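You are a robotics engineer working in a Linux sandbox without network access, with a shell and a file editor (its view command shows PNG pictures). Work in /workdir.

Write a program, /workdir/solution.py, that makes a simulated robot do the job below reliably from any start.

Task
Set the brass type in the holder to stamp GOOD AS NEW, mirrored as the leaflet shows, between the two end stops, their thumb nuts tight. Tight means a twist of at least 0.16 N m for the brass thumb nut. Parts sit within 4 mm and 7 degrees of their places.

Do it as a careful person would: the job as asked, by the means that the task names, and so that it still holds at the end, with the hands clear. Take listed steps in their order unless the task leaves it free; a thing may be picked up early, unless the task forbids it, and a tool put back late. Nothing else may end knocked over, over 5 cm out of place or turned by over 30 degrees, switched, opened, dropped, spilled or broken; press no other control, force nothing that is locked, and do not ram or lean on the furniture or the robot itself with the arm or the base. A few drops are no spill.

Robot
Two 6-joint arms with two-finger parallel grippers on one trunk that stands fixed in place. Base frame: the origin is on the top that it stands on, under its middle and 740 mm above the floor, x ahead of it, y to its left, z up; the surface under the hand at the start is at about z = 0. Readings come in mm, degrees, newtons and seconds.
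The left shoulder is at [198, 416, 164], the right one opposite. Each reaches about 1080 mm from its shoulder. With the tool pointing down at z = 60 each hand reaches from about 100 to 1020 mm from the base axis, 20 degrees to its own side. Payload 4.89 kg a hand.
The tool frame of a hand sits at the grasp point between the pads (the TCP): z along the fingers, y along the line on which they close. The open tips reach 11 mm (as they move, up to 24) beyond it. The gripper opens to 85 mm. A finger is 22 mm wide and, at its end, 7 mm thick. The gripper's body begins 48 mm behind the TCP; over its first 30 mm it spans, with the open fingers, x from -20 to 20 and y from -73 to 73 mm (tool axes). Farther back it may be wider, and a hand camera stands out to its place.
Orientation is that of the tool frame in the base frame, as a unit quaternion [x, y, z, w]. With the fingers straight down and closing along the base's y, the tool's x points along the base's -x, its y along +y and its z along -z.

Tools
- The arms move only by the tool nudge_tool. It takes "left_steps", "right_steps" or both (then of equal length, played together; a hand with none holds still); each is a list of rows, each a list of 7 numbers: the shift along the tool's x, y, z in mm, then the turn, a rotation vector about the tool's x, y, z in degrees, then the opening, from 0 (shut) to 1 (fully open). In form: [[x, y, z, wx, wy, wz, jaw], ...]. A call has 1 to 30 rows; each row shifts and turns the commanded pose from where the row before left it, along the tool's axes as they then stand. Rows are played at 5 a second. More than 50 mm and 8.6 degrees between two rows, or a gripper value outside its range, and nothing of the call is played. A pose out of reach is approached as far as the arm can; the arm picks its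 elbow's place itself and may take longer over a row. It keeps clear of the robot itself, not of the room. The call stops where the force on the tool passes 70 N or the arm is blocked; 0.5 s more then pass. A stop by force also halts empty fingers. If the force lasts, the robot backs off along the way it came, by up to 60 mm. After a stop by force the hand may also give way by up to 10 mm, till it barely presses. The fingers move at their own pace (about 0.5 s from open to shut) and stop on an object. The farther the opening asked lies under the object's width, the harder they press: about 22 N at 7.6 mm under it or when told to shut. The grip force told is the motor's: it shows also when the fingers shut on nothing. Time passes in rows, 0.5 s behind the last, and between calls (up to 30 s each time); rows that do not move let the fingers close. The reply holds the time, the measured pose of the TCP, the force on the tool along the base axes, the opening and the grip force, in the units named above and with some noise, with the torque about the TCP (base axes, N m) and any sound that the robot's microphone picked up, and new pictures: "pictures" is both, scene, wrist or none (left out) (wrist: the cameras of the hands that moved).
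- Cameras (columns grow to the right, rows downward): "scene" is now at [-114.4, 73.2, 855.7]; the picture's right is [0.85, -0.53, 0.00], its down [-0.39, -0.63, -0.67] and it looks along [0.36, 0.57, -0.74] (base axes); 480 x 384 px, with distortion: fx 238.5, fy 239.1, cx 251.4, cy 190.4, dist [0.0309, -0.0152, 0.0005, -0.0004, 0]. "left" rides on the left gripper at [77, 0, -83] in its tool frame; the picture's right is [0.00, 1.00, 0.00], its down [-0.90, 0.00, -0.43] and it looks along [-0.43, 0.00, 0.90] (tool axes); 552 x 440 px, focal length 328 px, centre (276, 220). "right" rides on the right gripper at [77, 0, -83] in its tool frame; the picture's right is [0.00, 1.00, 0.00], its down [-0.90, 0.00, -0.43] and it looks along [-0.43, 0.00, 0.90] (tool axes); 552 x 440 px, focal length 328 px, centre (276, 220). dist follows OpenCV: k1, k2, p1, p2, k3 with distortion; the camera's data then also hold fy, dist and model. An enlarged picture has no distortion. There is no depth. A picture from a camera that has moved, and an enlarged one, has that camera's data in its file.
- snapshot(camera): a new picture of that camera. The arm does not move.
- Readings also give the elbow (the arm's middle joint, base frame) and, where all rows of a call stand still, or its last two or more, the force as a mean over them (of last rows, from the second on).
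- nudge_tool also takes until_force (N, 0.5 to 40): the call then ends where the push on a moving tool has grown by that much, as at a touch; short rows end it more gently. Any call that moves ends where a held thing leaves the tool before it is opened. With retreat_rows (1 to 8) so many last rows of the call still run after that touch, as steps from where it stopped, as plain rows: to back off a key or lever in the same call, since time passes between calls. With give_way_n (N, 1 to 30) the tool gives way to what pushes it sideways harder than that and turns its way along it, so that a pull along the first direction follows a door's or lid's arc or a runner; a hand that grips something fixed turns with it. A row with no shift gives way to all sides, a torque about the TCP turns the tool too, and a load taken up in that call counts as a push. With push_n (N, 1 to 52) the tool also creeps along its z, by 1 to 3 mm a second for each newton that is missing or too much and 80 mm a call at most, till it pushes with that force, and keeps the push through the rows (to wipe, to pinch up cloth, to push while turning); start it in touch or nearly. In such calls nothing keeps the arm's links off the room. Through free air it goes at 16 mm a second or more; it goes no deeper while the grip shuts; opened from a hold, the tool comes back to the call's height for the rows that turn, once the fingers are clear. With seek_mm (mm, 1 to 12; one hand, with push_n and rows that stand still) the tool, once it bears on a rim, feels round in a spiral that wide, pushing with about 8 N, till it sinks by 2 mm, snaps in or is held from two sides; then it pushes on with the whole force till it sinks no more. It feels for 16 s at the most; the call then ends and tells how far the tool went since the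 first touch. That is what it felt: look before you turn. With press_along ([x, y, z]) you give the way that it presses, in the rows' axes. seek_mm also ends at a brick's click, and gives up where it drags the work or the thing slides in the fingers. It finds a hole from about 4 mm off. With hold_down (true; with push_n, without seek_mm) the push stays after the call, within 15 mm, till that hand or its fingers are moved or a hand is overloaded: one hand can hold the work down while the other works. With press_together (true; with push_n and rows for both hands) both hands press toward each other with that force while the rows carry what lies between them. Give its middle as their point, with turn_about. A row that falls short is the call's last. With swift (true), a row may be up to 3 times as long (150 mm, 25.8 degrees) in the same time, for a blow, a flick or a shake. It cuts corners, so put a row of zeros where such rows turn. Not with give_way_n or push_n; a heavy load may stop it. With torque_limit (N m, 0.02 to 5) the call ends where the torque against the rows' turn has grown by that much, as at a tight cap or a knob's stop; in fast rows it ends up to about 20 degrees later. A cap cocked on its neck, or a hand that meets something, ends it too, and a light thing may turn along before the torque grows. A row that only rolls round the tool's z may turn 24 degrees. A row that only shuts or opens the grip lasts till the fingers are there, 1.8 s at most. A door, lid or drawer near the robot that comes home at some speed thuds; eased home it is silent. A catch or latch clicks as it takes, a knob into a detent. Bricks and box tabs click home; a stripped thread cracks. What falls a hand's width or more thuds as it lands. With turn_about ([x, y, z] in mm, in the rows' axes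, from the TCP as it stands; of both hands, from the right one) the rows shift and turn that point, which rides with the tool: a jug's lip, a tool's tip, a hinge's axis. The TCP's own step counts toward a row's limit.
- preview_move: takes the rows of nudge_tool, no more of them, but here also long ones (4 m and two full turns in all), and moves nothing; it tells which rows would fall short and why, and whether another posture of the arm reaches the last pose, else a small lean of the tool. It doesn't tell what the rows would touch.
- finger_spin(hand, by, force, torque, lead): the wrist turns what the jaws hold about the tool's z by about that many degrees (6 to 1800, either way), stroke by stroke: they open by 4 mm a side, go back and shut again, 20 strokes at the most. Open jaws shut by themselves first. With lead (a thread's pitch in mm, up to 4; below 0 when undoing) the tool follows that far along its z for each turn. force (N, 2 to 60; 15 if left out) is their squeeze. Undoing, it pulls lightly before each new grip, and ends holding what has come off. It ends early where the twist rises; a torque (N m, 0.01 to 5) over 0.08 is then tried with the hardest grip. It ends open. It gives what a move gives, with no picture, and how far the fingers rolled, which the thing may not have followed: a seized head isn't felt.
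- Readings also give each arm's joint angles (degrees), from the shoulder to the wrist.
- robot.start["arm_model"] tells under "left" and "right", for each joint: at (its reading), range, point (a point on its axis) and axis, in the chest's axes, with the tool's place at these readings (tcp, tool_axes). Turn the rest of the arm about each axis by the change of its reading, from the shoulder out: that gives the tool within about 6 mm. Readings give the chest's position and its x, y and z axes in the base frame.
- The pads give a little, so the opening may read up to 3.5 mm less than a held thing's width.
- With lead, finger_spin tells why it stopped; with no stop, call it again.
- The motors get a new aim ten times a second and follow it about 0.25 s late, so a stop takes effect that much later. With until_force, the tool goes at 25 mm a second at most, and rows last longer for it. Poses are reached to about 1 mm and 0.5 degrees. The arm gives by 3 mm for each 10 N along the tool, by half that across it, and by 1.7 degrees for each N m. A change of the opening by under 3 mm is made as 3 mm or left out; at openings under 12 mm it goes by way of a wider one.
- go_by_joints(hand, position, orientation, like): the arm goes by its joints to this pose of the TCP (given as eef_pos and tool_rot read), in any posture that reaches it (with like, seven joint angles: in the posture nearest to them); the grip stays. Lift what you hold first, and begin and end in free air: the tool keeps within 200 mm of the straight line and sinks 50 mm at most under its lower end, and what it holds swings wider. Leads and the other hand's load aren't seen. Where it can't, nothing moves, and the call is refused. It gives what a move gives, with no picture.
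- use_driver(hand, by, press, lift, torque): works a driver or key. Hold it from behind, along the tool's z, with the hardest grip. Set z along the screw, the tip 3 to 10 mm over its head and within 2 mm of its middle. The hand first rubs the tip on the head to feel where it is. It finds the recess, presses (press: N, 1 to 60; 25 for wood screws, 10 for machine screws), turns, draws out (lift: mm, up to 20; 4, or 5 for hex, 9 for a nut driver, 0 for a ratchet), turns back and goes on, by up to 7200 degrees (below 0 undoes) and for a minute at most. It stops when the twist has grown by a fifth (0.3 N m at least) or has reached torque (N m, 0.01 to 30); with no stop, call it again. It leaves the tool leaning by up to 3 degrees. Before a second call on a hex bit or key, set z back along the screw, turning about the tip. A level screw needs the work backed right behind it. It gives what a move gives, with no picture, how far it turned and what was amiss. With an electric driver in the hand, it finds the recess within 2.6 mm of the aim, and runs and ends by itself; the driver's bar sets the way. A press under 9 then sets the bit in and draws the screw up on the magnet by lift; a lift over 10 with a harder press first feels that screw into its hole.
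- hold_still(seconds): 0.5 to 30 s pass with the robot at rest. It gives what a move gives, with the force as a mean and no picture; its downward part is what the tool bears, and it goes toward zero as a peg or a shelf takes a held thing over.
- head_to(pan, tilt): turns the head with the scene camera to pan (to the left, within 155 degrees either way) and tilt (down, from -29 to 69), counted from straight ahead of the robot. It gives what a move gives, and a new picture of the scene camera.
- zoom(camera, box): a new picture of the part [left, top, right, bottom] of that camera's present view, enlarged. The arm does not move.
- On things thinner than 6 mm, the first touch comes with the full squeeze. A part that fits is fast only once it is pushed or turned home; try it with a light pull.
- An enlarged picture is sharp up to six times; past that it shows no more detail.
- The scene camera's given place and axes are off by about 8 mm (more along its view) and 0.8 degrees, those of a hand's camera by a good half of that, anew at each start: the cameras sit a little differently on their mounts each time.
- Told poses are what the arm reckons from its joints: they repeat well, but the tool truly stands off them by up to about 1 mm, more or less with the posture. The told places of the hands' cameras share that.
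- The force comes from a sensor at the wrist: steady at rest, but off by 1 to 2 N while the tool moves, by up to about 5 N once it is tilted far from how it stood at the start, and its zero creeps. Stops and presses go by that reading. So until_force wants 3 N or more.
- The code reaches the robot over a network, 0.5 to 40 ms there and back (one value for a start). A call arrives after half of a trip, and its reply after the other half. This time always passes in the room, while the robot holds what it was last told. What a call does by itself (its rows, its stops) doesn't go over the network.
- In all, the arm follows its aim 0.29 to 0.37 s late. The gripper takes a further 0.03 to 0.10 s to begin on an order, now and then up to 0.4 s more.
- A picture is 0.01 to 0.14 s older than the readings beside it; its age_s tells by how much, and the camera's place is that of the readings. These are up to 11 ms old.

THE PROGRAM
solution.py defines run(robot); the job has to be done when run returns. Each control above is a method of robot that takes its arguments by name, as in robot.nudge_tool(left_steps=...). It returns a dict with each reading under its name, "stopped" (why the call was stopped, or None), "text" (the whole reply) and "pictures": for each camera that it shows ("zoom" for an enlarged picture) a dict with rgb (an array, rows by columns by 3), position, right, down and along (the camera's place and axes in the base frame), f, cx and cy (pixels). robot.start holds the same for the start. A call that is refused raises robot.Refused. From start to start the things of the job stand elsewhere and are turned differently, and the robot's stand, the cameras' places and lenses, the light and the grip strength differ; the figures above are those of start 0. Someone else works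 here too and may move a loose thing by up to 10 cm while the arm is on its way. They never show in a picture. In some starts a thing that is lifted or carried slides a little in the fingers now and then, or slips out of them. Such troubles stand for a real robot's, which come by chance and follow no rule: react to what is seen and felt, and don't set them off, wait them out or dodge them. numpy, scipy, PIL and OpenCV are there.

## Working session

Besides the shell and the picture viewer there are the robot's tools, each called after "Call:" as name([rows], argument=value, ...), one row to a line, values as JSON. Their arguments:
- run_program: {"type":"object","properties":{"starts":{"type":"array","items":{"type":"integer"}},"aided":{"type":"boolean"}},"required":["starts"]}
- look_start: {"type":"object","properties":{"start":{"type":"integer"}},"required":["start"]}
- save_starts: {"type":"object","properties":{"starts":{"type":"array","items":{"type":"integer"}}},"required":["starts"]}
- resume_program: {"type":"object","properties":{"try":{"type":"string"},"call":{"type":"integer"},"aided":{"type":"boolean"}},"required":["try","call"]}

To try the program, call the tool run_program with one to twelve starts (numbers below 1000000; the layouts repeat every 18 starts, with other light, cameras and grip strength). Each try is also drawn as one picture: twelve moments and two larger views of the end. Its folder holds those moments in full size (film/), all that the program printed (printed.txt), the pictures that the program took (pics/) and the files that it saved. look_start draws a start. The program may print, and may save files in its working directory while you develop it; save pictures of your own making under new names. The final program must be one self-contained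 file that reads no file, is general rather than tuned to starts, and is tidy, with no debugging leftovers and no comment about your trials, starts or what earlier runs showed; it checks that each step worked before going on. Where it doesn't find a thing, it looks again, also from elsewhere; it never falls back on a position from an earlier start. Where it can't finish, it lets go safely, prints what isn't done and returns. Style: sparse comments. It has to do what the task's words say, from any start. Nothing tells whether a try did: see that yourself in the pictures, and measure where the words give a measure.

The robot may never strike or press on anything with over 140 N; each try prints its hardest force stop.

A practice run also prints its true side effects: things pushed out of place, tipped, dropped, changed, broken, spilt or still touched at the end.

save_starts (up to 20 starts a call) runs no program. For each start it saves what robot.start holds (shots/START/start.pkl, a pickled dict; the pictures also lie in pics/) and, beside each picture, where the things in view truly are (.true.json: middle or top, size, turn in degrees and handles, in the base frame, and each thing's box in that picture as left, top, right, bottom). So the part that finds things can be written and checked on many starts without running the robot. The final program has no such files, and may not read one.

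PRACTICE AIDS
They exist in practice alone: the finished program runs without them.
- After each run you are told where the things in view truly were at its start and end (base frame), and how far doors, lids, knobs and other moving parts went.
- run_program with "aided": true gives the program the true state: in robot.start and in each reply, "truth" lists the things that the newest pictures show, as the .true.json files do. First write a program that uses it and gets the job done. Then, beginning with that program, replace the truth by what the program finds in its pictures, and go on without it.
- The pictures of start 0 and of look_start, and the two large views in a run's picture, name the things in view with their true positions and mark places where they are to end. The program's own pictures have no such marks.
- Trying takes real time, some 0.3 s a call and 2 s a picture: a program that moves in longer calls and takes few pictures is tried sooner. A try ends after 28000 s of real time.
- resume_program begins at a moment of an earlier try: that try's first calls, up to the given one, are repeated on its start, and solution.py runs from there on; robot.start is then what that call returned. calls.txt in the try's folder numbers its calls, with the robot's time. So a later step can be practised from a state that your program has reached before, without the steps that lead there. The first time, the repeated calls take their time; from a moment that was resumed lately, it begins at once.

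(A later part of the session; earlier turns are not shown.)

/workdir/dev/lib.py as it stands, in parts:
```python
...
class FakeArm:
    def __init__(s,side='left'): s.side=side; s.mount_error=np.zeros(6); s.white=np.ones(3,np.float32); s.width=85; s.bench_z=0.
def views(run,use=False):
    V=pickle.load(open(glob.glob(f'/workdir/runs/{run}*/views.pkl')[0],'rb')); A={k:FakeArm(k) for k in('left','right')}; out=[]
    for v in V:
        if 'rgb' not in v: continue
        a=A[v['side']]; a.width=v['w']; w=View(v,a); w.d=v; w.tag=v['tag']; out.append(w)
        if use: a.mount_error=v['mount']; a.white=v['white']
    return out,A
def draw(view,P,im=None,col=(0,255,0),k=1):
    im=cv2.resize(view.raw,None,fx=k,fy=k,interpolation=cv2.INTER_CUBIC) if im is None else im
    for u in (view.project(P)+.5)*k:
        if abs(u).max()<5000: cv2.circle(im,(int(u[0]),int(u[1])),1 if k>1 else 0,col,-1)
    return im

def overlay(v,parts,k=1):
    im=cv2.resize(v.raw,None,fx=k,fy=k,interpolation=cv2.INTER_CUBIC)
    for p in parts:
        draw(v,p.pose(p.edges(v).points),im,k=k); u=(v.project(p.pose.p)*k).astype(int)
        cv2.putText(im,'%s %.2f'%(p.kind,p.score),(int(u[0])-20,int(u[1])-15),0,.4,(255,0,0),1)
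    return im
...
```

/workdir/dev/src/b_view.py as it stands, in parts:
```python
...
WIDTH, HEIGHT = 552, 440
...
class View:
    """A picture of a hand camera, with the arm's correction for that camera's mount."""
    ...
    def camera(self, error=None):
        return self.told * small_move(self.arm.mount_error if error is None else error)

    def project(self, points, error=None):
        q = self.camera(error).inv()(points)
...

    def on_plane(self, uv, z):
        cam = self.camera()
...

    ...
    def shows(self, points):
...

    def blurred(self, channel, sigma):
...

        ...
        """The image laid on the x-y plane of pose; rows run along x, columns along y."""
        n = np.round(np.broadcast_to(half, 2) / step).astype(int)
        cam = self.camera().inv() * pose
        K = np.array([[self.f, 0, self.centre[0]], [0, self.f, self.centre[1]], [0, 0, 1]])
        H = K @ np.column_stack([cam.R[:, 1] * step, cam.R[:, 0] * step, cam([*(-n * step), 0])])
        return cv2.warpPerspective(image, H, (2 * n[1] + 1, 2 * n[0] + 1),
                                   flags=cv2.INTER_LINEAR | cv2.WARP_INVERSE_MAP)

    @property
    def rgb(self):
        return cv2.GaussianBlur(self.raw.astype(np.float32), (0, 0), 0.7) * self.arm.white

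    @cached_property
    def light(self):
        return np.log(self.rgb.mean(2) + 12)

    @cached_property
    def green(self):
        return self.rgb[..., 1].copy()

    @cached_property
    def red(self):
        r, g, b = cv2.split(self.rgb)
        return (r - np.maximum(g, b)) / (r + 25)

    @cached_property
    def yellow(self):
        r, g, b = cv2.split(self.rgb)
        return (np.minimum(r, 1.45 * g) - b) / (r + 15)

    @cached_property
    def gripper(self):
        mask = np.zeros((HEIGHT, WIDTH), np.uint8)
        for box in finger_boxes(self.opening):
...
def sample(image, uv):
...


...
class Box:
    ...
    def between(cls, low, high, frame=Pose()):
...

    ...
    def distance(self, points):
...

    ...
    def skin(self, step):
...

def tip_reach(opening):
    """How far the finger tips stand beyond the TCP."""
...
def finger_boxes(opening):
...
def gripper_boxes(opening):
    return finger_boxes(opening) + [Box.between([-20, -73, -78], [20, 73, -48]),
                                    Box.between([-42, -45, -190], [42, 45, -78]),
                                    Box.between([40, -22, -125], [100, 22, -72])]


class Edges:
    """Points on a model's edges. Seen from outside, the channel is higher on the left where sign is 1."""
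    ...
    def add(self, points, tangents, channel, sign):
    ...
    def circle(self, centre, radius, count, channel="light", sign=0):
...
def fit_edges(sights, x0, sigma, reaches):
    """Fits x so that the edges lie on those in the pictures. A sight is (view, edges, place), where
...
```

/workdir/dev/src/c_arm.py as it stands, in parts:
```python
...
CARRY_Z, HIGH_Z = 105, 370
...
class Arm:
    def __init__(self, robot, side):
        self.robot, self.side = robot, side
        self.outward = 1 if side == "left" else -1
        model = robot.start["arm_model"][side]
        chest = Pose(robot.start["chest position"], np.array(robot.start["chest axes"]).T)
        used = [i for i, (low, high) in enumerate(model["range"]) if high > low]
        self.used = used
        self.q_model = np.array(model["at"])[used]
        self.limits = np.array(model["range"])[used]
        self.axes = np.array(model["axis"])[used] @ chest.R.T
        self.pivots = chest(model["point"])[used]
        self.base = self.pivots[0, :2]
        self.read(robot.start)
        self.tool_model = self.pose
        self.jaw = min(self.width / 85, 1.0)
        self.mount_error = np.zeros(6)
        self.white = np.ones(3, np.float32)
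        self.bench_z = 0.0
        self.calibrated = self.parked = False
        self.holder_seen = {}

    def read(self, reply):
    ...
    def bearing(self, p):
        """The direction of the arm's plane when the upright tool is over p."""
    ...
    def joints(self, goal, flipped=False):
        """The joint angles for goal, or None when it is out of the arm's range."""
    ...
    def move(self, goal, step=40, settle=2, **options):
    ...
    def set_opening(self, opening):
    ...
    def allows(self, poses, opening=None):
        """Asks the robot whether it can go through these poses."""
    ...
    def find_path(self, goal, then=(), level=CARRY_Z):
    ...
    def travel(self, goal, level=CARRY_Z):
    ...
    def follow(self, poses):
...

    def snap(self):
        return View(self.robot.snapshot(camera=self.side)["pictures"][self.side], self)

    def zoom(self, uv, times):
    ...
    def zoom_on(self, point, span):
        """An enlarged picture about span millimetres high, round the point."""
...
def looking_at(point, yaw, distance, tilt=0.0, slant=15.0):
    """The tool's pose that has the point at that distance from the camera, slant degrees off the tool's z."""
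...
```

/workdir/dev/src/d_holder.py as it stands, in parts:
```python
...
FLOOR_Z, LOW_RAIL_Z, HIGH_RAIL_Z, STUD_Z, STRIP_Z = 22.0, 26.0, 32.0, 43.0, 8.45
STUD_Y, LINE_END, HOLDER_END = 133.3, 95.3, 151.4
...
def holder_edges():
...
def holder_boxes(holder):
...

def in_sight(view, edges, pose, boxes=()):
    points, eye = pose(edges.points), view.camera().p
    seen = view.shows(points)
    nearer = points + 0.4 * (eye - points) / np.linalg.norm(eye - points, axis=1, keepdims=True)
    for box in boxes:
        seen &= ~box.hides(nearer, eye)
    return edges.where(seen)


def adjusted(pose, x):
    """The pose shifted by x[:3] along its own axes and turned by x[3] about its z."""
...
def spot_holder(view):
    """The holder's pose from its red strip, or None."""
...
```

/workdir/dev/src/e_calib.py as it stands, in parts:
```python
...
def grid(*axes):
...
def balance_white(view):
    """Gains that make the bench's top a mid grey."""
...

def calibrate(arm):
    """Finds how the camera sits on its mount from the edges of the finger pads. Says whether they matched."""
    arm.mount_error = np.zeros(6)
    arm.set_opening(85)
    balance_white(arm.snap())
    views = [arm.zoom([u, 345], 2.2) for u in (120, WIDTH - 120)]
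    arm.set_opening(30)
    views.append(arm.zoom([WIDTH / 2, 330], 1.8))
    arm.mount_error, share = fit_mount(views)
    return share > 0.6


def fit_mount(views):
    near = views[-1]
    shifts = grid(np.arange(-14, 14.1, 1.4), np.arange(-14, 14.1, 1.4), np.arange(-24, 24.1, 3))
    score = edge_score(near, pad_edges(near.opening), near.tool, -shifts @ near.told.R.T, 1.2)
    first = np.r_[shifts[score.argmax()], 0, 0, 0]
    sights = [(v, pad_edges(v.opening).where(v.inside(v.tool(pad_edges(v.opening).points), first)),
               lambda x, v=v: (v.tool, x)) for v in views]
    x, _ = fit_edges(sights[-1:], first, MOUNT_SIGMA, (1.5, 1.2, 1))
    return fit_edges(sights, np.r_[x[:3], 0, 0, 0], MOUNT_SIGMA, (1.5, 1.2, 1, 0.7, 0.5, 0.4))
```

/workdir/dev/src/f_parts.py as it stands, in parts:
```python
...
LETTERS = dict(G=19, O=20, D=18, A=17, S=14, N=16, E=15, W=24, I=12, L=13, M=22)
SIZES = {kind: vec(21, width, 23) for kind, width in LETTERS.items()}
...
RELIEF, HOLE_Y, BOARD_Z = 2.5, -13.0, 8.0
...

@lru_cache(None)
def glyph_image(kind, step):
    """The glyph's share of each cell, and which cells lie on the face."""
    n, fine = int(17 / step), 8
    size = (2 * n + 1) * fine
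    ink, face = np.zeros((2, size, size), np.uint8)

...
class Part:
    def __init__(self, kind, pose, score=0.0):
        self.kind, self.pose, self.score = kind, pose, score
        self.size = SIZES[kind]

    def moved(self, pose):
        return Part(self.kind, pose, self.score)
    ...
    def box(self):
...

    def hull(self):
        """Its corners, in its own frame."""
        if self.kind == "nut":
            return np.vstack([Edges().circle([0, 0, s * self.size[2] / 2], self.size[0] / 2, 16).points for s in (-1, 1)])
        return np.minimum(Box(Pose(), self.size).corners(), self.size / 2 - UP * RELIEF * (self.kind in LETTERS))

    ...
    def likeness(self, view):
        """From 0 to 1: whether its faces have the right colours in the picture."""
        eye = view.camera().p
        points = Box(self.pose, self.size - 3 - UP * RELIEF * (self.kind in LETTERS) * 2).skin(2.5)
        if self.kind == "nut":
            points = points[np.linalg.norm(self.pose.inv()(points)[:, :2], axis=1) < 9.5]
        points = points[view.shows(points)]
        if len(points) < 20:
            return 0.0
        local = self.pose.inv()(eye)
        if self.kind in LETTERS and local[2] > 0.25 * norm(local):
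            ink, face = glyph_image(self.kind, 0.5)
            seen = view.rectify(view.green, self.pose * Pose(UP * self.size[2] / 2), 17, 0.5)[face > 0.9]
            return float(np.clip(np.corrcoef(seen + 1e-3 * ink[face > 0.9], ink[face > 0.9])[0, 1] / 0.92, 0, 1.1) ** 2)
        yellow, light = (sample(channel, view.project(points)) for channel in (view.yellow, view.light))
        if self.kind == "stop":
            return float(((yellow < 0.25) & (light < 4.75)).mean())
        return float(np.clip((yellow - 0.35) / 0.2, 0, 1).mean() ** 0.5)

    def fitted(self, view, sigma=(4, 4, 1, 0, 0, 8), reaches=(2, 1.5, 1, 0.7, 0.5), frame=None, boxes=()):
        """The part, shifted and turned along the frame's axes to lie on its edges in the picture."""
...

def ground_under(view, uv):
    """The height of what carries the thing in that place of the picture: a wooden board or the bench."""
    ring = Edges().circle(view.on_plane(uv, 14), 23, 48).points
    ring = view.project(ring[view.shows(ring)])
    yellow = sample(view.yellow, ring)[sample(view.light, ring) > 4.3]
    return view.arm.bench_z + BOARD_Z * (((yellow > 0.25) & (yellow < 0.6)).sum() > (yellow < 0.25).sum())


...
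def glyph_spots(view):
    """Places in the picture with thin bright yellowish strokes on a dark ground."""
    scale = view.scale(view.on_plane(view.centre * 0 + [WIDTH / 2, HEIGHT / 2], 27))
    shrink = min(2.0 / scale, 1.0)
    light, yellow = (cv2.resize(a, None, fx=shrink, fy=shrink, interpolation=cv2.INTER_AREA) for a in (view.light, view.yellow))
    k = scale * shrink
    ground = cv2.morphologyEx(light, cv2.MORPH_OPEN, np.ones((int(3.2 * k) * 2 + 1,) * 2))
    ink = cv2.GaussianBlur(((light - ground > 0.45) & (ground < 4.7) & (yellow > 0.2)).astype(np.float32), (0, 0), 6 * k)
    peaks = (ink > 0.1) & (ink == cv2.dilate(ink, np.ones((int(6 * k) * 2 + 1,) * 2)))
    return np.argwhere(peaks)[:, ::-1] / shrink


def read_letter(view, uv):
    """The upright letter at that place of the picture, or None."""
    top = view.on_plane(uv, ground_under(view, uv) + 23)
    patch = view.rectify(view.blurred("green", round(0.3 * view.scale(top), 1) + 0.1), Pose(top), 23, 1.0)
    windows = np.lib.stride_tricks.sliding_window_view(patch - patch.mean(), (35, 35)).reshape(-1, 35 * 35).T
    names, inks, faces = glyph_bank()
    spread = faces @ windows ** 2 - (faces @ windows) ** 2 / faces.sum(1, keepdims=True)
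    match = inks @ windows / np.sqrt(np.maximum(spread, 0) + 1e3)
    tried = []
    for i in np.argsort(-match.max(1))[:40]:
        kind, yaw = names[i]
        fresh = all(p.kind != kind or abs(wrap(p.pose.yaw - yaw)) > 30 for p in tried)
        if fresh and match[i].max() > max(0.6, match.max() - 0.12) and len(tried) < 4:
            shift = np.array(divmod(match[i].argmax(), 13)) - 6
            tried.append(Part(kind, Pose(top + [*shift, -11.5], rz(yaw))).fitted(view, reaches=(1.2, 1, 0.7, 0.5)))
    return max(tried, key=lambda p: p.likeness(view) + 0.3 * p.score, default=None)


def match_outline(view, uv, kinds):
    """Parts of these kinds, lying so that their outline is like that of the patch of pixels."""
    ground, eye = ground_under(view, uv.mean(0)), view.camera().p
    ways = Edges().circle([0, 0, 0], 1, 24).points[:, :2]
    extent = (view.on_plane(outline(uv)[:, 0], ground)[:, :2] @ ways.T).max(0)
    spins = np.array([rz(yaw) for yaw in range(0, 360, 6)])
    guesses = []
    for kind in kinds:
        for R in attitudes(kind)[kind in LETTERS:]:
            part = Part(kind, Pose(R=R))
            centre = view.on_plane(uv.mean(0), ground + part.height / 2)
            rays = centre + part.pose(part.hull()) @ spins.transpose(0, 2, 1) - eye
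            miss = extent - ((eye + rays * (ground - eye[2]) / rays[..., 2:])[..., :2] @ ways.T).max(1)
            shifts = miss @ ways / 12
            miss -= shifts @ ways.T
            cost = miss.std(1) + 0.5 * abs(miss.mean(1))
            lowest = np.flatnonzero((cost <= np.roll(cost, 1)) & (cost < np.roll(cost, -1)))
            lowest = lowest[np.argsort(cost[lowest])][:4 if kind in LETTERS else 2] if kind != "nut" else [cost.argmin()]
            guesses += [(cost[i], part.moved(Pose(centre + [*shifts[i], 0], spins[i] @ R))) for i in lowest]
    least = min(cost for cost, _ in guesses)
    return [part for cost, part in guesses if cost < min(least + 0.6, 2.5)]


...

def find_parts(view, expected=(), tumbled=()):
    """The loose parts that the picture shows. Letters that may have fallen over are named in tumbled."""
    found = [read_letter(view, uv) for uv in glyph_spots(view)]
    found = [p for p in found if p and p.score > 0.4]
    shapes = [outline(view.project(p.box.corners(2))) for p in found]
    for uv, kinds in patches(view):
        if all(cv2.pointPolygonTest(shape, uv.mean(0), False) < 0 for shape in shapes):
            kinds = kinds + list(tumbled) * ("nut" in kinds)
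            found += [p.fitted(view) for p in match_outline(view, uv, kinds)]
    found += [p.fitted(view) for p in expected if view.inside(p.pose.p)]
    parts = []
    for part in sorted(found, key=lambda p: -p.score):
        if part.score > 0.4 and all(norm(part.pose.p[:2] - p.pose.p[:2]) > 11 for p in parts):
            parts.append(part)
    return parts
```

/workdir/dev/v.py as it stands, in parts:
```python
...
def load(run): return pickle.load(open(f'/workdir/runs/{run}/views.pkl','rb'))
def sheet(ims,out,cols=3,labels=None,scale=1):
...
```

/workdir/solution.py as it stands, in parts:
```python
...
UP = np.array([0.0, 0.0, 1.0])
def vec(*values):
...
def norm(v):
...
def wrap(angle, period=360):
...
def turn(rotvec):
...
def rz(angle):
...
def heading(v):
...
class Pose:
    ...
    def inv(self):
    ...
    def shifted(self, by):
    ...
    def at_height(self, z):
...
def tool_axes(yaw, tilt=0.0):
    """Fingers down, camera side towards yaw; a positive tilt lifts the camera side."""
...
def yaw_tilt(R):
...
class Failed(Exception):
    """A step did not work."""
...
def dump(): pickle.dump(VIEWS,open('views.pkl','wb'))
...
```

```bash
cd /workdir/dev; python3 - <<'E'
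p='src/b_view.py'; s=open(p).read()
s=s.replace('''    return finger_boxes(opening) + [Box.between([-20, -73, -78], [20, 73, -48]),
''','''    side = max(45, opening / 2 + 31)
    return finger_boxes(opening) + [Box.between([-20, -side, -78], [20, side, -48]),
''')
open(p,'w').write(s)

p='src/c_arm.py'; s=open(p).read()
s=s.replace("        self.bench_z = 0.0\n","")
s=s.replace("        self.holder_seen = {}\n","")
s=s.replace('''    def snap(self):''','''    def rise(self, z):
        if self.pose.p[2] < z - 1:
            self.move(self.pose.at_height(z))

    def swing(self):
        """An arc round the left base, from the bench to behind the robot."""
        return [Pose([*(self.base + (rz(a) @ [450, 0, 0])[:2]), 400], tool_axes(a + 160)) for a in range(45, 151, 5)]

    def park(self):
        self.set_wrist(False)
        self.rise(HIGH_Z)
        if self.side == "left":
            self.travel(self.swing()[0], HIGH_Z)
            self.follow(self.swing()[1:])
        else:
            self.travel(Pose([420, -330, 400], tool_axes(180)), HIGH_Z)
        self.parked = True

    def unpark(self):
        if self.parked and self.side == "left":
            self.follow(self.swing()[-2::-1])
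        self.parked = False

    def set_wrist(self, flipped):
        """The flipped wrist lets the left hand work close to its own base."""
        if flipped == self.flipped:
            return
        there = Pose([*(self.base + [270, 180]), 130], tool_axes(180 + self.bearing(vec(*self.base, 0) + [270, 180, 0]) + 90))
        self.travel(there)
        like = np.insert(self.joints(there, flipped), 2, 0)
        self.read(self.robot.go_by_joints(hand=self.side, position=there.p.tolist(), like=like.tolist(),
                                          orientation=Rotation.from_matrix(there.R).as_quat().tolist()))
        if flipped != self.flipped:
            raise Failed("the wrist did not turn over")

    def snap(self):''')
open(p,'w').write(s)

p='src/f_parts.py'; s=open(p).read()
a=s.index("def ground_under"); b=s.index("@lru_cache(None)\ndef glyph_bank")
s=s[:a]+'''def grounds_under(view, uv, holder):
    """The heights on which a thing in that place of the picture may rest: bench, wooden board or holder."""
    x, y, _ = holder.inv()(view.on_plane(uv, 35))
    if abs(x) < 40 and abs(y) < HOLDER_END + 5:
        return [8.0, FLOOR_Z, HIGH_RAIL_Z] if abs(x) > 14 else [FLOOR_Z, HIGH_RAIL_Z]
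    ring = Edges().circle(view.on_plane(uv, 14), 23, 48).points
    ring = view.project(ring[view.shows(ring)])
    yellow = sample(view.yellow, ring)[sample(view.light, ring) > 4.3]
    wood, grey = ((yellow > 0.25) & (yellow < 0.6)).sum(), (yellow < 0.25).sum()
    return [0.0] * bool(3 * grey >= wood) + [BOARD_Z] * bool(3 * wood >= grey)


'''+s[b:]
s=s.replace('''def read_letter(view, uv):
    """The upright letter at that place of the picture, or None."""
    top = view.on_plane(uv, ground_under(view, uv) + 23)''','''def read_letter(view, uv, ground):
    """The upright letter at that place of the picture, or None."""
    top = view.on_plane(uv, ground + 23)''')
s=s.replace("def match_outline(view, uv, kinds):","def match_outline(view, uv, ground, kinds):")
s=s.replace("    ground, eye = ground_under(view, uv.mean(0)), view.camera().p\n","    eye = view.camera().p\n")
s=s.replace("def find_parts(view, expected=(), tumbled=()):","def find_parts(view, holder, expected=(), tumbled=()):")
s=s.replace("found = [read_letter(view, uv) for uv in glyph_spots(view)]","found = [read_letter(view, uv, z) for uv in glyph_spots(view) for z in grounds_under(view, uv, holder)]")
s=s.replace("            found += [p.fitted(view) for p in match_outline(view, uv, kinds)]","            for z in grounds_under(view, uv.mean(0), holder):\n                found += [p.fitted(view) for p in match_outline(view, uv, z, kinds)]")
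s=s.replace("view.centre * 0 + [WIDTH / 2, HEIGHT / 2]","[WIDTH / 2, HEIGHT / 2]")
s=s.replace('''    def hull(self):''','''    @property
    def ground(self):
        """The height of what it rests on."""
        z = self.pose.p[2] - self.height / 2
        return min((0.0, BOARD_Z, FLOOR_Z, HIGH_RAIL_Z), key=lambda level: abs(level - z))

    def twins(self):
        """The poses in which it looks just the same."""
        turns = {"space": [[0, 0, 180], [0, 180, 0], [180, 0, 0]], "O": [[0, 0, 180]], "stop": [[0, 180, 0]]}
        if self.kind == "nut":
            return [self.pose * Pose(R=turn([flip, 0, 0]) @ rz(a)) for flip in (0, 180) for a in range(0, 360, 30)]
        return [self.pose] + [self.pose * Pose(R=turn(t)) for t in turns.get(self.kind, [])]

    @property
    def upright(self):
        return any(pose.R[2, 2] > 0.97 for pose in self.twins())

    def hull(self):''')
open(p,'w').write(s)

p='src/e_calib.py'; s=open(p).read()
a=s.index("def calibrate"); b=s.index("def fit_mount")
s=s[:a]+'''def calibrate(arm):
    """Finds how the camera sits on its mount from the edges of the finger pads, against several backgrounds."""
    start, best = arm.pose, (0.0, None)
    arm.set_opening(85)
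    balance_white(arm.snap())
    for yaw in (0, 60, -60, 120, -120):
        pose = Pose(start.p, rz(yaw) @ start.R)
        if arm.find_path(pose):
            arm.jaw = 1.0
            arm.travel(pose)
            views = [arm.zoom([u, 345], 2.2) for u in (120, WIDTH - 120)]
            arm.set_opening(30)
            error, share = fit_mount(views + [arm.zoom([WIDTH / 2, 330], 1.8)])
            best = max(best, (share, error), key=lambda fit: fit[0])
            if share > 0.93:
                break
    if best[0] < 0.55:
        raise Failed(f"the {arm.side} camera does not show the fingers clearly")
    arm.mount_error, arm.calibrated = best[1], True


'''+s[b:]
open(p,'w').write(s)
p='lib.py'; s=open(p).read(); s=s.replace("; s.bench_z=0.",""); open(p,'w').write(s)
E
cat > src/g_plan.py <<'E'


# ---------------------------------------------------------------- planning

LINE = ["G", "O", "O", "D", "space", "A", "S", "space", "N", "E", "W"]
TIP_HEIGHTS = {"stop": 5.8, "nut": 2.6}
TURN_OVER = (-25, 65)


def leaflet_steps():
    """Each part with its place in the holder, in the leaflet's order."""
    def end(s):
        return [Part("stop", Pose([0, s * (STUD_Y + HOLE_Y), FLOOR_Z + 5.5], rz(90 + 90 * s))),
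                Part("nut", Pose([0, s * STUD_Y, FLOOR_Z + 16.5]))]

    line, y = [], 0.4 - LINE_END
    for kind in LINE:
        _, width, height = SIZES[kind]
        line.append(Part(kind, Pose([0, y + width / 2, FLOOR_Z + height / 2])))
        y += width + 0.15
    return end(-1) + line + end(1)


def tool_at(tips, yaw, tilt, width):
    R = tool_axes(yaw, tilt)
    return Pose(tips - R[:, 2] * tip_reach(width), R)


def room(tool, opening, points):
    """The least distance between the gripper and the points."""
    points = tool.inv()(points)
    points = points[np.linalg.norm(points + [0, 0, 80], axis=1) < 150]
    return min(float(box.distance(points).min(initial=50)) for box in gripper_boxes(opening))


def above(pose):
    return pose.at_height(max(pose.p[2] + 20, CARRY_Z))


class Plan:
    """One way to take a part and put it down, in its place (final) or on the bench."""

    def __init__(self, hand, part, pick, width, opening, drop, final):
        self.arm, self.flipped = hand
        self.part, self.pick, self.drop, self.final = part, pick, drop, final
        self.width, self.opening = width, opening


class Planner:
    def __init__(self, bench):
        self.bench = bench
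        self.barred = []

    def hands(self):
        """The arms and postures, the present one first."""
        right, left = self.bench.arms
        hands = [(right, False), (left, False), (left, True)]
        return sorted(hands, key=lambda hand: hand != (self.bench.arm, self.bench.arm.flipped))

    def bar(self, arm, pose):
        self.barred.append(((arm, arm.flipped), pose))

    def reaches(self, hand, pose):
        if any(h == hand and norm(p.p - pose.p) < 12 and np.trace(p.R.T @ pose.R) > 2.95 for h, p in self.barred):
            return False
        return all(hand[0].joints(p, hand[1]) is not None for p in (pose, above(pose)))

    def clears_leaflet(self, tool, width):
        inverse = self.bench.holder.inv()
        corners = inverse(tool(np.vstack([box.corners() for box in gripper_boxes(width + 10)])))
        return (corners[:, 0] - 0.7 * corners[:, 2]).max() < max(165, inverse(tool([0, 0, 24]))[0] + 24)

    def opening_for(self, tool, width, points):
        """The opening with which the fingers get round the part, or None where they don't."""
        if not self.clears_leaflet(tool, width) or room(tool, width, points) < 0.5:
            return None
        return next((width + 2 * side for side in (6, 4.5, 3) if room(tool, width + 2 * side, points) > side / 2), None)

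    def direct(self, part, place, hands):
        """Plans that take the part straight to its place."""
        goal = part.moved(self.bench.holder * place.pose)
        width, points = part.size[0], self.bench.obstacles(part)
        tips = vec(0, 0, TIP_HEIGHTS.get(part.kind, 12.0) - part.size[2] / 2)
        if part.kind in LINE:
            tips[1] = 12.5 - part.size[1] / 2
        for hand in hands:
            plans = []
            for pose, yaw in itertools.product(part.twins(), (270,) if part.kind == "nut" else (270, 90)):
                if pose.R[2, 2] < 0.97:
                    continue
                pose = Pose([*pose.p[:2], part.ground + part.size[2] / 2], rz(pose.yaw))
                grip = tool_at(tips, yaw, 0, width)
                opening = self.opening_for(pose * grip, width, points)
                if opening is None or not self.reaches(hand, pose * grip):
                    continue
                goals = [goal.pose * Pose(R=rz(a)) for a in ((0, 180, -90, 90) if part.kind == "nut" else (0,))]
                drop = next((g * grip for g in goals if self.reaches(hand, g * grip)), None)
                if drop:
                    plans.append(Plan(hand, part.moved(pose), pose * grip, width, opening, drop, True))
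            yield from sorted(plans, key=self.cost)

    def cost(self, plan):
        yaw = yaw_tilt(plan.pick.R)[0]
        there = norm(plan.arm.pose.p[:2] - plan.pick.p[:2]) < 25 and abs(wrap(yaw_tilt(plan.arm.pose.R)[0] - yaw)) < 16
        wrist = max(abs(plan.arm.joints(p, plan.flipped)[5]) for p in (plan.pick, plan.drop))
        return -200 * there - 15 * plan.opening + wrist / 2 + abs(wrap(yaw - 180)) / 3

    def detours(self, part, place, hands):
        """Plans that put the part on a free spot of the bench, turned over by a quarter if it needs that."""
        points = self.bench.obstacles(part)
        grips = []
        for pose in part.twins():
            level = np.argsort(abs(pose.R[2]))[:2]
            for (across, along), s in itertools.product((level, level[::-1]), (1, -1)):
                side, width = s * pose.R[:, along], part.size[across]
                side = rz(heading(side))[:, 0]
                foot = vec(*pose.p[:2], part.ground)
                if part.ground >= FLOOR_Z:
                    tips = foot + UP * max(HIGH_RAIL_Z + 2 - part.ground, 3)
                    grips += [(0, tips + side * shift, side, 0, 0, width) for shift in (0, 6, -6)]
                    continue
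                if not part.upright and (pose.R[:, 2] @ side > 0.9 or pose.R[2, 2] < -0.9 and part.kind in LETTERS):
                    grips.append((0, foot + side * (11.7 - part.size[along] / 2) + UP * 6.3, side, *TURN_OVER, width))
                for tilt in (0, -20, 20):
                    tips = foot + UP * (min(5.5, part.height / 4) + 11 * np.sin(np.radians(abs(tilt))))
                    grips.append((1 + abs(tilt), tips, side, tilt, tilt, width))
        for rank in sorted({grip[0] for grip in grips}):
            for hand in hands:
                plans = []
                for _, tips, side, tilt, end_tilt, width in (g for g in grips if g[0] == rank):
                    pick = tool_at(tips, heading(side), tilt, width)
                    opening = self.opening_for(pick, width, points) if width < 40 else None
                    if opening and self.reaches(hand, pick) and all(norm(p.pick.R - pick.R) > 0.1 for p in plans):
                        plans.append(Plan(hand, part, pick, width, opening, pick, False))
                        plans[-1].end_tilt = end_tilt
                for plan in sorted(plans, key=self.cost):
                    plan.drop = self.free_drop(hand, part.moved(plan.pick.inv() * part.pose), plan.end_tilt, place)
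                    if plan.drop:
                        yield plan

    def free_drop(self, hand, held, tilt, place):
        """A pose of the tool that stands the held part on a free spot from where the job can go on."""
        for spot in self.bench.free_spots():
            points = self.bench.obstacles(held.moved(Pose(spot)))
            for yaw in (270, 90, 180, 225, 135, 315, 45, 0):
                tool = Pose(R=tool_axes(yaw, tilt))
                part = held.moved(tool * held.pose)
                shift = spot + UP * part.height / 2 - part.pose.p
                tool, part = tool.shifted(shift), part.moved(part.pose.shifted(shift))
                if self.reaches(hand, tool) and self.clears_leaflet(tool, 25) and room(tool, 40, points) > 8:
                    if place is None or not part.upright or next(self.direct(part, place, self.hands()), None):
                        return tool
        return None

    def plan(self, part, place):
        hands = self.hands()
        plan = next(itertools.chain(self.direct(part, place, hands), self.detours(part, place, hands)), None)
        if plan is None:
            raise Failed(f"no hand gets at the {part.kind} at {part.pose.p.round()}")
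        return plan
E
cat > src/h_bench.py <<'E'


# ---------------------------------------------------------------- what is known of the bench


def overhead(x, y, z=400):
    return looking_at(vec(x, y, 0), 180, z, tilt=20, slant=20)


class Bench:
    def __init__(self, robot):
        self.arms = [Arm(robot, side) for side in ("right", "left")]
        self.arm = self.arms[0]
        self.holder = None
        self.parts, self.placed, self.views, self.tumbled = [], [], [], set()

    def use(self, arm, flipped=False):
        """Puts the other arm out of the way and makes this one ready."""
        for other in self.arms:
            if other is not arm and not other.parked:
                other.park()
        self.arm = arm
        fresh = arm.parked
        arm.unpark()
        if fresh and self.holder:
            x, y, _ = self.holder.p
            arm.travel(overhead(max(x, 320), min(y, 250) if arm.side == "right" else max(y, 200)), HIGH_Z)
            if not arm.calibrated:
                calibrate(arm)
        arm.set_wrist(flipped)

    def look_from(self, pose):
        """Takes whichever arm can reach the pose there. Says whether one could."""
        for arm in sorted(self.arms, key=lambda a: a is not self.arm):
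            if arm.joints(pose) is not None:
                self.use(arm)
                path = arm.find_path(pose, level=pose.p[2])
                if path:
                    arm.jaw = 1.0
                    arm.follow(path)
                    return True
        return False

    def find_holder(self):
        for x, y in itertools.product((290, 380), (150, 550, 350, -150, 800)):
            if self.look_from(overhead(x, y, 450)):
                if not self.arm.calibrated:
                    calibrate(self.arm)
                    self.look_from(overhead(x, y, 450))
                self.holder = spot_holder(self.arm.snap())
                if self.holder and self.measure_holder():
                    return
        raise Failed("the holder was not found")

    def measure_holder(self):
        self.holder = self.holder.at_height(0)
        if not self.look_from(overhead(*self.holder([30, 0, 0])[:2], 330)):
            return False
        self.holder = spot_holder(self.arm.snap()) or self.holder
        sights = []
        for s in (-1, 1):
            view = self.arm.zoom_on(self.holder([0, s * 100, 20]), 130)
            edges = in_sight(view, holder_edges(), self.holder, holder_boxes(self.holder))
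            sights.append((view, edges, lambda x: (adjusted(self.holder, x), None)))
        x, share = fit_edges(sights, np.zeros(4), [4, 4, 3, 1], (2, 1.5, 1, 0.7))
        self.holder = adjusted(self.holder, x).at_height(0)
        return share > 0.45

    def notice(self, view, expected=()):
        """Takes the loose parts in the picture into the list, and strikes those that have gone."""
        found = find_parts(view, self.holder, expected, self.tumbled)
        inverse = self.holder.inv()
        found = [p for p in found if abs(inverse(p.pose.p)[0]) < 320 and view.inside(p.pose.p, margin=12)
                 and all(norm(inverse(p.pose.p)[:2] - q.pose.p[:2]) > 8 or p.ground > FLOOR_Z and q.kind in LINE
                         and p.kind != q.kind for q in self.placed)]
        eye = view.camera().p
        for old in list(self.parts):
            new = min(found, key=lambda p: norm(p.pose.p[:2] - old.pose.p[:2]), default=None)
            apart = norm(new.pose.p[:2] - old.pose.p[:2]) if new else 99
            if apart < 12:
                if new.kind == old.kind and apart < 5:
                    new.eyes = old.eyes
                if new.score < old.score - 0.15:
                    found.remove(new)
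                    if new.kind == old.kind and apart < 5 and all(norm(eye - e) > 80 for e in old.eyes):
                        old.eyes = old.eyes + [eye]
                else:
                    self.parts.remove(old)
            elif view.shows(old.box.corners(6)).all():
                old.score -= 0.35
                if old.score < 0.3:
                    self.parts.remove(old)
        for new in found:
            if all(norm(eye - e) > 80 for e in new.eyes):
                new.eyes = new.eyes + [eye]
        self.parts += found
        return found

    def candidates(self, kind):
        """The likeliest first. A part far back counts only once two views agree: the leaflet shows parts too."""
        sure = [p for p in self.parts if p.kind == kind and (len(p.eyes) > 1 or self.holder.inv()(p.pose.p)[0] < 150)]
        return sorted(sure, key=lambda p: -min(p.score, 0.75) - 0.3 * min(len(p.eyes), 2))

    def survey(self, wanted, stations):
        for x, y in stations:
            if self.look_from(overhead(*self.holder([x, y, 0])[:2])):
                for uv in itertools.product((158, 394), (126, 270)):
                    view = self.arm.zoom(uv, 1.75)
                    self.notice(view)
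                    self.views = self.views[-40:] + [view]
            if all(sum(len(p.eyes) > 1 for p in self.candidates(kind)) >= wanted.count(kind) for kind in wanted):
                return

    def obstacles(self, apart_from):
        """Points on everything round that part which the gripper has to keep off."""
        centre = apart_from.pose.p
        boxes = [p.box for p in self.parts if p is not apart_from and 11 < norm(p.pose.p[:2] - centre[:2]) < 280]
        boxes += [Box(self.holder * p.pose, p.size) for p in self.placed]
        points = [box.skin(3) for box in boxes] + [self.holder(holder_skin())]
        for base in [arm.base for arm in self.arms] + [vec(0, 0)]:
            points += [Edges().circle([*base, z], 84, 40).points for z in range(0, 241, 15)]
        return np.vstack(points)

    def bare(self, spot):
        disc = spot + np.vstack([Edges().circle([0, 0, 0], r, r).points for r in (8, 16, 24, 32)])
        for view in self.views[::-1]:
            if view.shows(disc).all():
                light, yellow = (sample(view.blurred(c, 2), view.project(disc)) for c in ("light", "yellow"))
                if light.min() > 4.6 and np.ptp(light) < 0.35 and abs(yellow).max() < 0.15:
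                    return True
        return False

    def free_spots(self):
        spots = sorted(grid(np.r_[-130:-79:25, 80:131:25], np.r_[-200:201:25], [0]), key=lambda s: norm(s - [40, 0, 0]))
        for spot in self.holder(spots):
            if all(norm(p.pose.p[:2] - spot[:2]) > 38 + p.size.max() / 2 for p in self.parts) and self.bare(spot):
                yield spot
E
cat > src/i_job.py <<'E'


# ---------------------------------------------------------------- the job

STATIONS = [(-30, 0), (-30, -250), (110, -250), (110, 0), (110, 250), (-30, 250)]
FAR_STATIONS = [(40, 420), (40, 125), (40, -125), (40, -420), (-130, -150), (-130, 150)]
NUT_PITCH, NUT_TORQUE = 1.0, 0.25


class Job:
    def __init__(self, robot):
        self.robot = robot
        self.bench = Bench(robot)
        self.planner = Planner(self.bench)
        self.steps = leaflet_steps()
        self.holders = {}
        self.held = None

    @property
    def arm(self):
        return self.bench.arm

    @property
    def holder(self):
        """The holder as the present arm and posture last saw it."""
        return self.holders.get((self.arm.side, self.arm.flipped), self.bench.holder)

    def choose(self, kind):
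        for stations in ([], STATIONS, FAR_STATIONS):
            self.bench.survey([kind], stations)
            if self.bench.candidates(kind):
                return self.bench.candidates(kind)[0]
        raise Failed(f"no {kind} was found")

    def look_at(self, part):
        """The part as it is seen now from above it, or None."""
        self.bench.parts.remove(part)
        for span in (105, 330):
            found = self.bench.notice(self.arm.zoom_on(part.pose.p, span), [part])
            found = [p for p in found if p.kind == part.kind and p.score > 0.5]
            if found:
                seen = min(found, key=lambda p: norm(p.pose.p - part.pose.p))
                seen.eyes = seen.eyes + part.eyes
                return seen
        return None

    def fetch(self, place):
        """Finds a part for the place and takes it up. Returns the plan that it follows, or None."""
        part = self.choose(place.kind)
        plan = self.planner.plan(part, place)
        self.bench.use(plan.arm, plan.flipped)
        arm = self.arm
        path = arm.find_path(above(plan.pick))
        if not path:
            return self.planner.bar(arm, plan.pick)
        arm.jaw = 60 / 85
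        arm.follow(path)
        part = self.look_at(part)
        if part is None:
            return None
        plan = self.planner.plan(part, place)
        there = arm.pose.inv() * above(plan.pick)
        if (plan.arm, plan.flipped) != (arm, arm.flipped) or norm(there.p) > 20 or np.trace(there.R) < 2.85:
            return None
        if not arm.allows([above(plan.pick), plan.pick], plan.opening):
            return self.planner.bar(arm, plan.pick)
        onward = arm.path(plan.drop, start=above(plan.pick))
        if not onward or not arm.allows([above(plan.pick)] + onward, plan.width + 8):
            return self.planner.bar(arm, plan.drop)
        self.take(plan)
        self.bench.parts.remove(part)
        return plan

    def take(self, plan):
        arm, part = self.arm, plan.part
        arm.jaw = plan.opening / 85
        arm.move(above(plan.pick))
        arm.move(plan.pick.shifted(UP * (part.height + 6)), settle=1)
        if arm.move(plan.pick, step=5, until_force=6):
            raise Failed(f"the fingers met something beside the {part.kind}")
        arm.set_opening(0)
        if not plan.width - 4 < arm.width < plan.width + 1.2:
            arm.set_opening(plan.opening)
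            raise Failed(f"the grip on the {part.kind} is wrong")
        inside = arm.pose.inv() * part.pose
        self.held = part.moved(plan.pick.inv() * part.pose)
        self.held.pose.p = inside.p * [1, 0, 1]
        self.grip_width = arm.width
        self.carry(arm.move, above(arm.pose))

    def carry(self, motion, *args, **options):
        """Makes a motion and checks that the part is still in the fingers."""
        try:
            return motion(*args, **options)
        finally:
            if self.held and self.arm.width < self.grip_width - 3:
                kind, self.held = self.held.kind, None
                if kind in LETTERS:
                    self.bench.tumbled.add(kind)
                raise Failed(f"the {kind} slipped out of the fingers")

    def release(self):
        self.held = None
        self.arm.set_opening(self.grip_width + 9)

    def put_down(self, drop):
        arm, held = self.arm, self.held
        self.carry(arm.travel, drop.shifted(UP * 12))
        self.carry(arm.move, drop.shifted(-UP * 4), step=1.2, until_force=4)
        part = held.moved(arm.pose * held.pose)
        part.eyes = [UP, -UP]
        self.bench.parts.append(part)
        self.release()
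        arm.move(above(arm.pose))

    def refit_holder(self, view, hiding):
        holder = self.holder
        boxes = holder_boxes(holder) + hiding + [Box(holder * p.pose, p.size) for p in self.bench.placed]
        sight = (view, in_sight(view, holder_edges(), holder, boxes), lambda x: (adjusted(holder, x), None))
        x, share = fit_edges([sight], np.zeros(4), [2, 1.5, 0.7, 0.4], (2.5, 1.8, 1.2, 0.8, 0.6))
        if share < 0.35:
            raise Failed("the holder is not clearly seen")
        self.holders[self.arm.side, self.arm.flipped] = adjusted(holder, x).at_height(0)

    def refit_held(self, view):
        part = self.held.moved(view.tool * self.held.pose)
        seen = part.fitted(view, (2.5, 0.3, 1.5, 0.3, 5, 0.5), frame=view.tool.R)
        if seen.score < 0.45:
            raise Failed(f"the {part.kind} is not clearly seen in the fingers")
        self.held = seen.moved(view.tool.inv() * seen.pose)
        return seen

    def aim(self, place, drop):
        """Looks at the held part and the holder together. Returns the tool's pose that sets it, and where it looked."""
        arm = self.arm
        inward = drop.R[:, 0] @ (self.holder([0, np.sign(place.pose.p[1]) * STUD_Y, 0]) - drop.p)
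        back = 0 if place.kind in LINE else 28 - inward
        lookout = drop.shifted(UP * 42 - drop.R[:, 0] * back)
        if arm.joints(lookout, arm.flipped) is None:
            lookout = drop.shifted(UP * 42)
        self.carry(arm.travel, lookout)
        view = arm.zoom_on(arm.pose([12, 0, 35]), 95)
        seen = self.refit_held(view)
        self.refit_holder(view, [seen.box])
        goal = self.holder * place.pose
        goal = goal * Pose(R=rz(90 * round(wrap(seen.pose.yaw - goal.yaw) / 90)))
        return goal * self.held.pose.inv(), lookout

    def lower(self, tool, rise):
        """Brings the part from that far above the pose down until it bears. Returns how much too high it stands."""
        arm = self.arm
        self.carry(arm.move, tool.shifted(UP * (rise + 8)), settle=1)
        self.carry(arm.move, tool.shifted(UP * (rise + 2)))
        if rise > 4 and self.carry(arm.move, tool.shifted(UP * 2.5), step=2.5, settle=1, until_force=5):
            return arm.pose.p[2] - tool.p[2]
        self.carry(arm.move, tool.shifted(-UP * 4), step=0.8, until_force=4)
        return arm.pose.p[2] - tool.p[2]

    def set_block(self, place, drop):
        arm = self.arm
        tool, lookout = self.aim(place, drop)
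        sideways = self.holder.R[:, 1] * (2.5 if place.kind in LINE else 0)
        if self.lower(tool.shifted(sideways), 23) > 2:
            raise Failed(f"the {place.kind} did not go down into its place")
        if place.kind in LINE:
            self.carry(arm.move, tool.at_height(arm.pose.p[2] + 0.5), step=1, until_force=4)
        self.release()
        arm.move(arm.pose.shifted(UP * 25), settle=0)
        arm.jaw = 50 / 85
        arm.move(lookout)
        return self.check(place)

    def check(self, place):
        """Says whether the part is seen in its place."""
        part = place.moved(self.holder * place.pose)
        view = self.arm.zoom_on(part.pose.p, 80)
        hiding = [Box(self.holder * p.pose, p.size - 0.5) for p in self.bench.placed] + holder_boxes(self.holder)
        seen = part.fitted(view, (1, 3, 1, 0, 0, 3), frame=self.holder.R, boxes=hiding)
        off = part.pose.inv() * seen.pose
        return seen.score > 0.4 and norm(off.p) < 2.5 and abs(off.yaw) < 4

    def set_nut(self, place, drop):
        arm = self.arm
        tool, lookout = self.aim(place, drop)
        self.lower(tool.shifted(UP * 10), 2)
        print('nut contact', arm.pose.p[2] - tool.p[2])
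        self.held = None
        for _ in range(4):
            reply = arm.read(self.robot.finger_spin(hand=arm.side, by=1800, force=20, torque=NUT_TORQUE, lead=NUT_PITCH))
            print(arm.pose.p - tool.p, reply["text"])
            if reply["stopped"]:
                break
        arm.jaw = 35 / 85
        arm.move(arm.pose.shifted(UP * 25), settle=0)
        arm.travel(lookout)
        return self.check(place)

    def recover(self):
        arm = self.arm
        self.carry(arm.rise, CARRY_Z)
        if self.held:
            self.put_down(self.planner.free_drop((arm, arm.flipped), self.held, yaw_tilt(arm.pose.R)[1], None))

    def do_step(self, place):
        for _ in range(8):
            try:
                plan = self.fetch(place)
                if plan and not plan.final:
                    self.put_down(plan.drop)
                elif plan:
                    if (self.set_nut if place.kind == "nut" else self.set_block)(place, plan.drop):
                        return
                    print("check failed")
                    return
            except Failed as trouble:
                print(trouble)
                self.recover()
        raise Failed(f"the {place.kind} could not be set")

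    def work(self):
        bench = self.bench
        for arm in bench.arms:
            arm.rise(HIGH_Z)
        bench.find_holder()
        bench.survey([p.kind for p in self.steps], STATIONS)
        for place in self.steps:
            self.do_step(place)
            bench.placed.append(place)
        self.arm.rise(CARRY_Z)


def run(robot):
    Job(robot).work()
E
python3 - <<'E'
p='/workdir/dev/src/f_parts.py'; s=open(p).read()
s=s.replace("        self.size = SIZES[kind]\n","        self.size = SIZES[kind]\n        self.eyes = []\n"); open(p,'w').write(s)
p='/workdir/dev/src/d_holder.py'; s=open(p).read()
s=s.replace("def in_sight(",'''@lru_cache(None)
def holder_skin():
    return np.vstack([box.skin(3) for box in holder_boxes(Pose())])


def in_sight('''); open(p,'w').write(s)
E
cat > dbg.py <<'E'


import pickle, time, traceback, sys
VIEWS=[]; LOG=open('log.txt','w'); NOW={'t':0,'step':''}
def log(*a):
    print('%4.0f'%NOW['t'],*[np.round(x,1) if isinstance(x,(np.ndarray,float)) else x for x in a],file=LOG,flush=True)
def desc(p): return '%s(%.1f,%.1f,%.1f|%.0f h%.0f s%.2f)'%(p.kind,*p.pose.p,p.pose.yaw,p.height,p.score) if p else 'None'
def pdesc(p): return '(%.1f,%.1f,%.1f|%.0f,%.1f)'%(*p.p,*yaw_tilt(p.R))
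_vi=View.__init__
def vi(self,picture,arm):
    _vi(self,picture,arm); f=sys._getframe(1); names=[]
    while f: names.append(f.f_code.co_name); f=f.f_back
    tag=next((n for n in names if n in('calibrate','measure_holder','find_holder','survey','look_at','aim','check','look_round','inspect')),names[2])
    self.n=len(VIEWS)
    VIEWS.append(dict(jpg=cv2.imencode('.png',self.raw)[1],position=self.told.p,right=self.told.R[:,0],down=self.told.R[:,1],along=self.told.R[:,2],f=self.f,cx=self.centre[0]+.5,cy=self.centre[1]+.5,side=arm.side,w=self.opening,tag=tag,mount=arm.mount_error.copy(),white=arm.white.copy(),step=NOW['step'],t=NOW['t'],truth=NOW.get('truth')))
View.__init__=vi
_read=Arm.read
def read(self,reply):
    NOW['t']=reply['t']
    if reply.get('stopped') and 'as much as was asked' not in reply['stopped']: log('STOP',reply['stopped'][:200])
    for k in reply:
        if 'sound' in k and reply[k]: log('SOUND',reply[k])
    return _read(self,reply)
Arm.read=read
def hook(owner,name,after):
    f=owner[name] if isinstance(owner,dict) else getattr(owner,name)
    def g(*a,**k):
        try: r=f(*a,**k)
        except Failed as e:
            if not getattr(e,'told',0): log('FAILED',name,e); e.told=1
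            raise
        after(r,*a,**k); return r
    if isinstance(owner,dict): owner[name]=g
    else: setattr(owner,name,g)
def pd(p): return (p.kind,p.pose.p.copy(),p.pose.R.copy(),p.score)
def tagview(v,**k): VIEWS[v.n].update(k)
hook(globals(),'fit_mount',lambda r,v:log('mount',v[0].arm.side,np.round(r[0],2).tolist(),round(r[1],2)))
hook(globals(),'find_parts',lambda r,v,h,*a:tagview(v,found=[pd(p) for p in r],holder=(h.p,h.R),expected=[pd(p) for p in a[0]] if a else []))
hook(Bench,'measure_holder',lambda r,s:log('holder',r,s.holder.p,s.holder.yaw))
hook(Bench,'survey',lambda r,s,w,st:st and log('survey',*[desc(p)+'%d'%len(p.eyes) for p in s.parts]))
hook(Arm,'park',lambda r,s:log('parked',s.side))
hook(Planner,'bar',lambda r,s,a,p:log('bar',a.side,pdesc(p)))
hook(Planner,'plan',lambda r,s,*a:log('plan',r.arm.side,'F'*r.flipped,pdesc(r.pick),r.opening,'->',pdesc(r.drop),'' if r.final else 'DETOUR'))
hook(Job,'look_at',lambda r,s,p:log('look v%d'%(len(VIEWS)-1),desc(p),'->',desc(r)))
hook(Job,'take',lambda r,s,p:log('took',s.grip_width,s.held.pose.p))
hook(Job,'lower',lambda r,s,t,h:log('lower',r,s.arm.pose.p-t.p,s.arm.force))
hook(Job,'release',lambda r,s:log('released',pdesc(s.arm.pose)))
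hook(Job,'refit_holder',lambda r,s,v,h:(log('holder v%d'%v.n,s.holder.p,round(s.holder.yaw,2),'share %.2f'%NOW['share'],NOW['x']),tagview(v,holder=(s.holder.p,s.holder.R))))
hook(Job,'refit_held',lambda r,s,v:(log('held',s.held.pose.p,'s%.2f'%r.score,NOW['x']),tagview(v,found=[pd(r)])))
hook(Job,'check',lambda r,s,p:(log('check v%d'%(len(VIEWS)-1),r,desc(NOW['fit']),NOW['x']),VIEWS[-1].update(found=[pd(NOW['fit'])],holder=(s.holder.p,s.holder.R))))
hook(globals(),'fit_edges',lambda r,*a:NOW.update(share=r[1],x=r[0]))
hook(Part,'fitted',lambda r,*a,**k:NOW.update(fit=r))
_do=Job.do_step
def do(self,place):
    NOW['step']='%d%s'%(self.steps.index(place),place.kind); log('== step',NOW['step']); return _do(self,place)
Job.do_step=do
_print=print
def print(*a,**k):
    if 'file' in k: return _print(*a,**k)
    log('PRINT',*a); _print(*[str(x)[:150] for x in a])
_run=run
def run(robot):
    t=time.time()
    try: _run(robot)
    except BaseException: print(traceback.format_exc()[-150:]); log(traceback.format_exc())
    finally: pickle.dump(VIEWS,open('views.pkl','wb')); log('end real',time.time()-t,len(VIEWS))
E
python3 - <<'E'
p='/workdir/dev/lib.py'; s=open(p).read()
a=s.index('def views'); b=s.index('def draw')
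s=s[:a]+'''def views(run,only=None):
    V=pickle.load(open(glob.glob(f'/workdir/runs/{run}*/views.pkl')[0],'rb')); out=[]
    for i,v in enumerate(V):
        if only and not (v['tag'] in only or i in only): continue
        v['rgb']=cv2.imdecode(v['jpg'],1)
        a=FakeArm(v['side']); a.width=v['w']; a.mount_error=v['mount']; a.white=v['white']; w=View(v,a); w.d=v; w.tag=v['tag']; w.n=i; out.append(w)
        w.holder=Pose(*v['holder']) if 'holder' in v else None
        w.found=[Part(k,Pose(p,R),s) for k,p,R,s in v.get('found',[])]; w.expected=[Part(k,Pose(p,R),s) for k,p,R,s in v.get('expected',[])]
    return out
'''+s[b:]
open(p,'w').write(s)
E
cat > show.py <<'E'
from lib import *
import sys
run=sys.argv[1]; only=[int(a) if a.isdigit() else a for a in sys.argv[4:]]
V=views(run,only); ims=[]
for v in V:
    im=overlay(v,v.found)
    if v.holder and v.tag in('aim',): draw(v,v.holder(in_sight(v,holder_edges(),v.holder,holder_boxes(v.holder)).points),im,(255,0,255))
    ims.append(im)
sheet(ims,'m1.png',int(sys.argv[2]),['%d %s %s'%(v.n,v.tag,v.d['step']) for v in V],float(sys.argv[3]))
E
cat > mk.sh <<'E'
#!/bin/sh
cd /workdir/dev; if [ "$1" = final ]; then cat src/*.py > ../solution.py; else cat src/*.py dbg.py $1 > ../solution.py; fi; python3 -m py_compile ../solution.py; wc -l ../solution.py
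E
chmod +x mk.sh; ./mk.sh
```

```text
1605 ../solution.py
```

Call:
run_program(starts=[5])

```text
start 5: the program ran to its end; ended at 157 s after 156 calls; force stops 0; side effects: none; picture: runs/009_start5/film.png
truly, at the start (base frame, mm): letter g type middle [324.0, 355.0, 20.0], turned -92.0 degrees; letter o type middle [281.0, -210.0, 20.0], turned -88.0 degrees; letter o type middle [374.0, 392.0, 20.0], turned -88.0 degrees; letter d type middle [333.0, -153.0, 20.0], turned -88.0 degrees; blank type space middle [124.0, 250.0, 10.0], turned -112.0 degrees; letter a type middle [257.0, 397.0, 20.0], turned 107.0 degrees; letter s type middle [389.0, -205.0, 20.0], turned -88.0 degrees; blank type space middle [148.0, -160.0, 10.0], turned 100.0 degrees; letter n type middle [268.0, 334.0, 20.0], turned -88.0 degrees; letter e type middle [335.0, -207.0, 20.0], turned -88.0 degrees; letter w type middle [320.0, 390.0, 20.0], turned -88.0 degrees; black end stop middle [432.0, 1.0, 6.0], turned -120.0 degrees; black end stop middle [450.0, 200.0, 6.0], turned 105.0 degrees; brass thumb nut middle [433.0, 73.0, 6.0], turned -87.0 degrees; brass thumb nut middle [396.0, 183.0, 6.0], turned -50.0 degrees; leaflet middle [596.0, 126.0, 133.0], turned -88.0 degrees
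truly, at the end (base frame, mm): letter g type middle [324.0, 355.0, 20.0], turned -92.0 degrees; letter o type middle [281.0, -210.0, 20.0], turned -88.0 degrees; letter o type middle [374.0, 392.0, 20.0], turned -88.0 degrees; letter d type middle [333.0, -153.0, 20.0], turned -88.0 degrees; blank type space middle [124.0, 250.0, 10.0], turned -112.0 degrees; letter a type middle [257.0, 397.0, 20.0], turned 107.0 degrees; letter s type middle [389.0, -205.0, 20.0], turned -88.0 degrees; blank type space middle [148.0, -160.0, 10.0], turned 100.0 degrees; letter n type middle [268.0, 334.0, 20.0], turned -88.0 degrees; letter e type middle [335.0, -207.0, 20.0], turned -88.0 degrees; letter w type middle [320.0, 390.0, 20.0], turned -88.0 degrees; black end stop middle [390.0, 95.0, 14.0], turned 89.0 degrees; black end stop middle [391.0, 114.0, 6.0], turned 176.0 degrees; brass thumb nut middle [433.0, 73.0, 6.0], turned -87.0 degrees; brass thumb nut middle [396.0, 183.0, 6.0], turned -50.0 degrees; leaflet middle [596.0, 126.0, 133.0], turned -88.0 degrees
the stop slipped out of the fingers
the stop did not go down into its place
the stop did not go down into its place
^^^^^
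  File "solution.py", line 1524, in do_step
    raise Failed(f"the {place.kind} could not be set")
<run_path>.Failed: the stop could not be set
```

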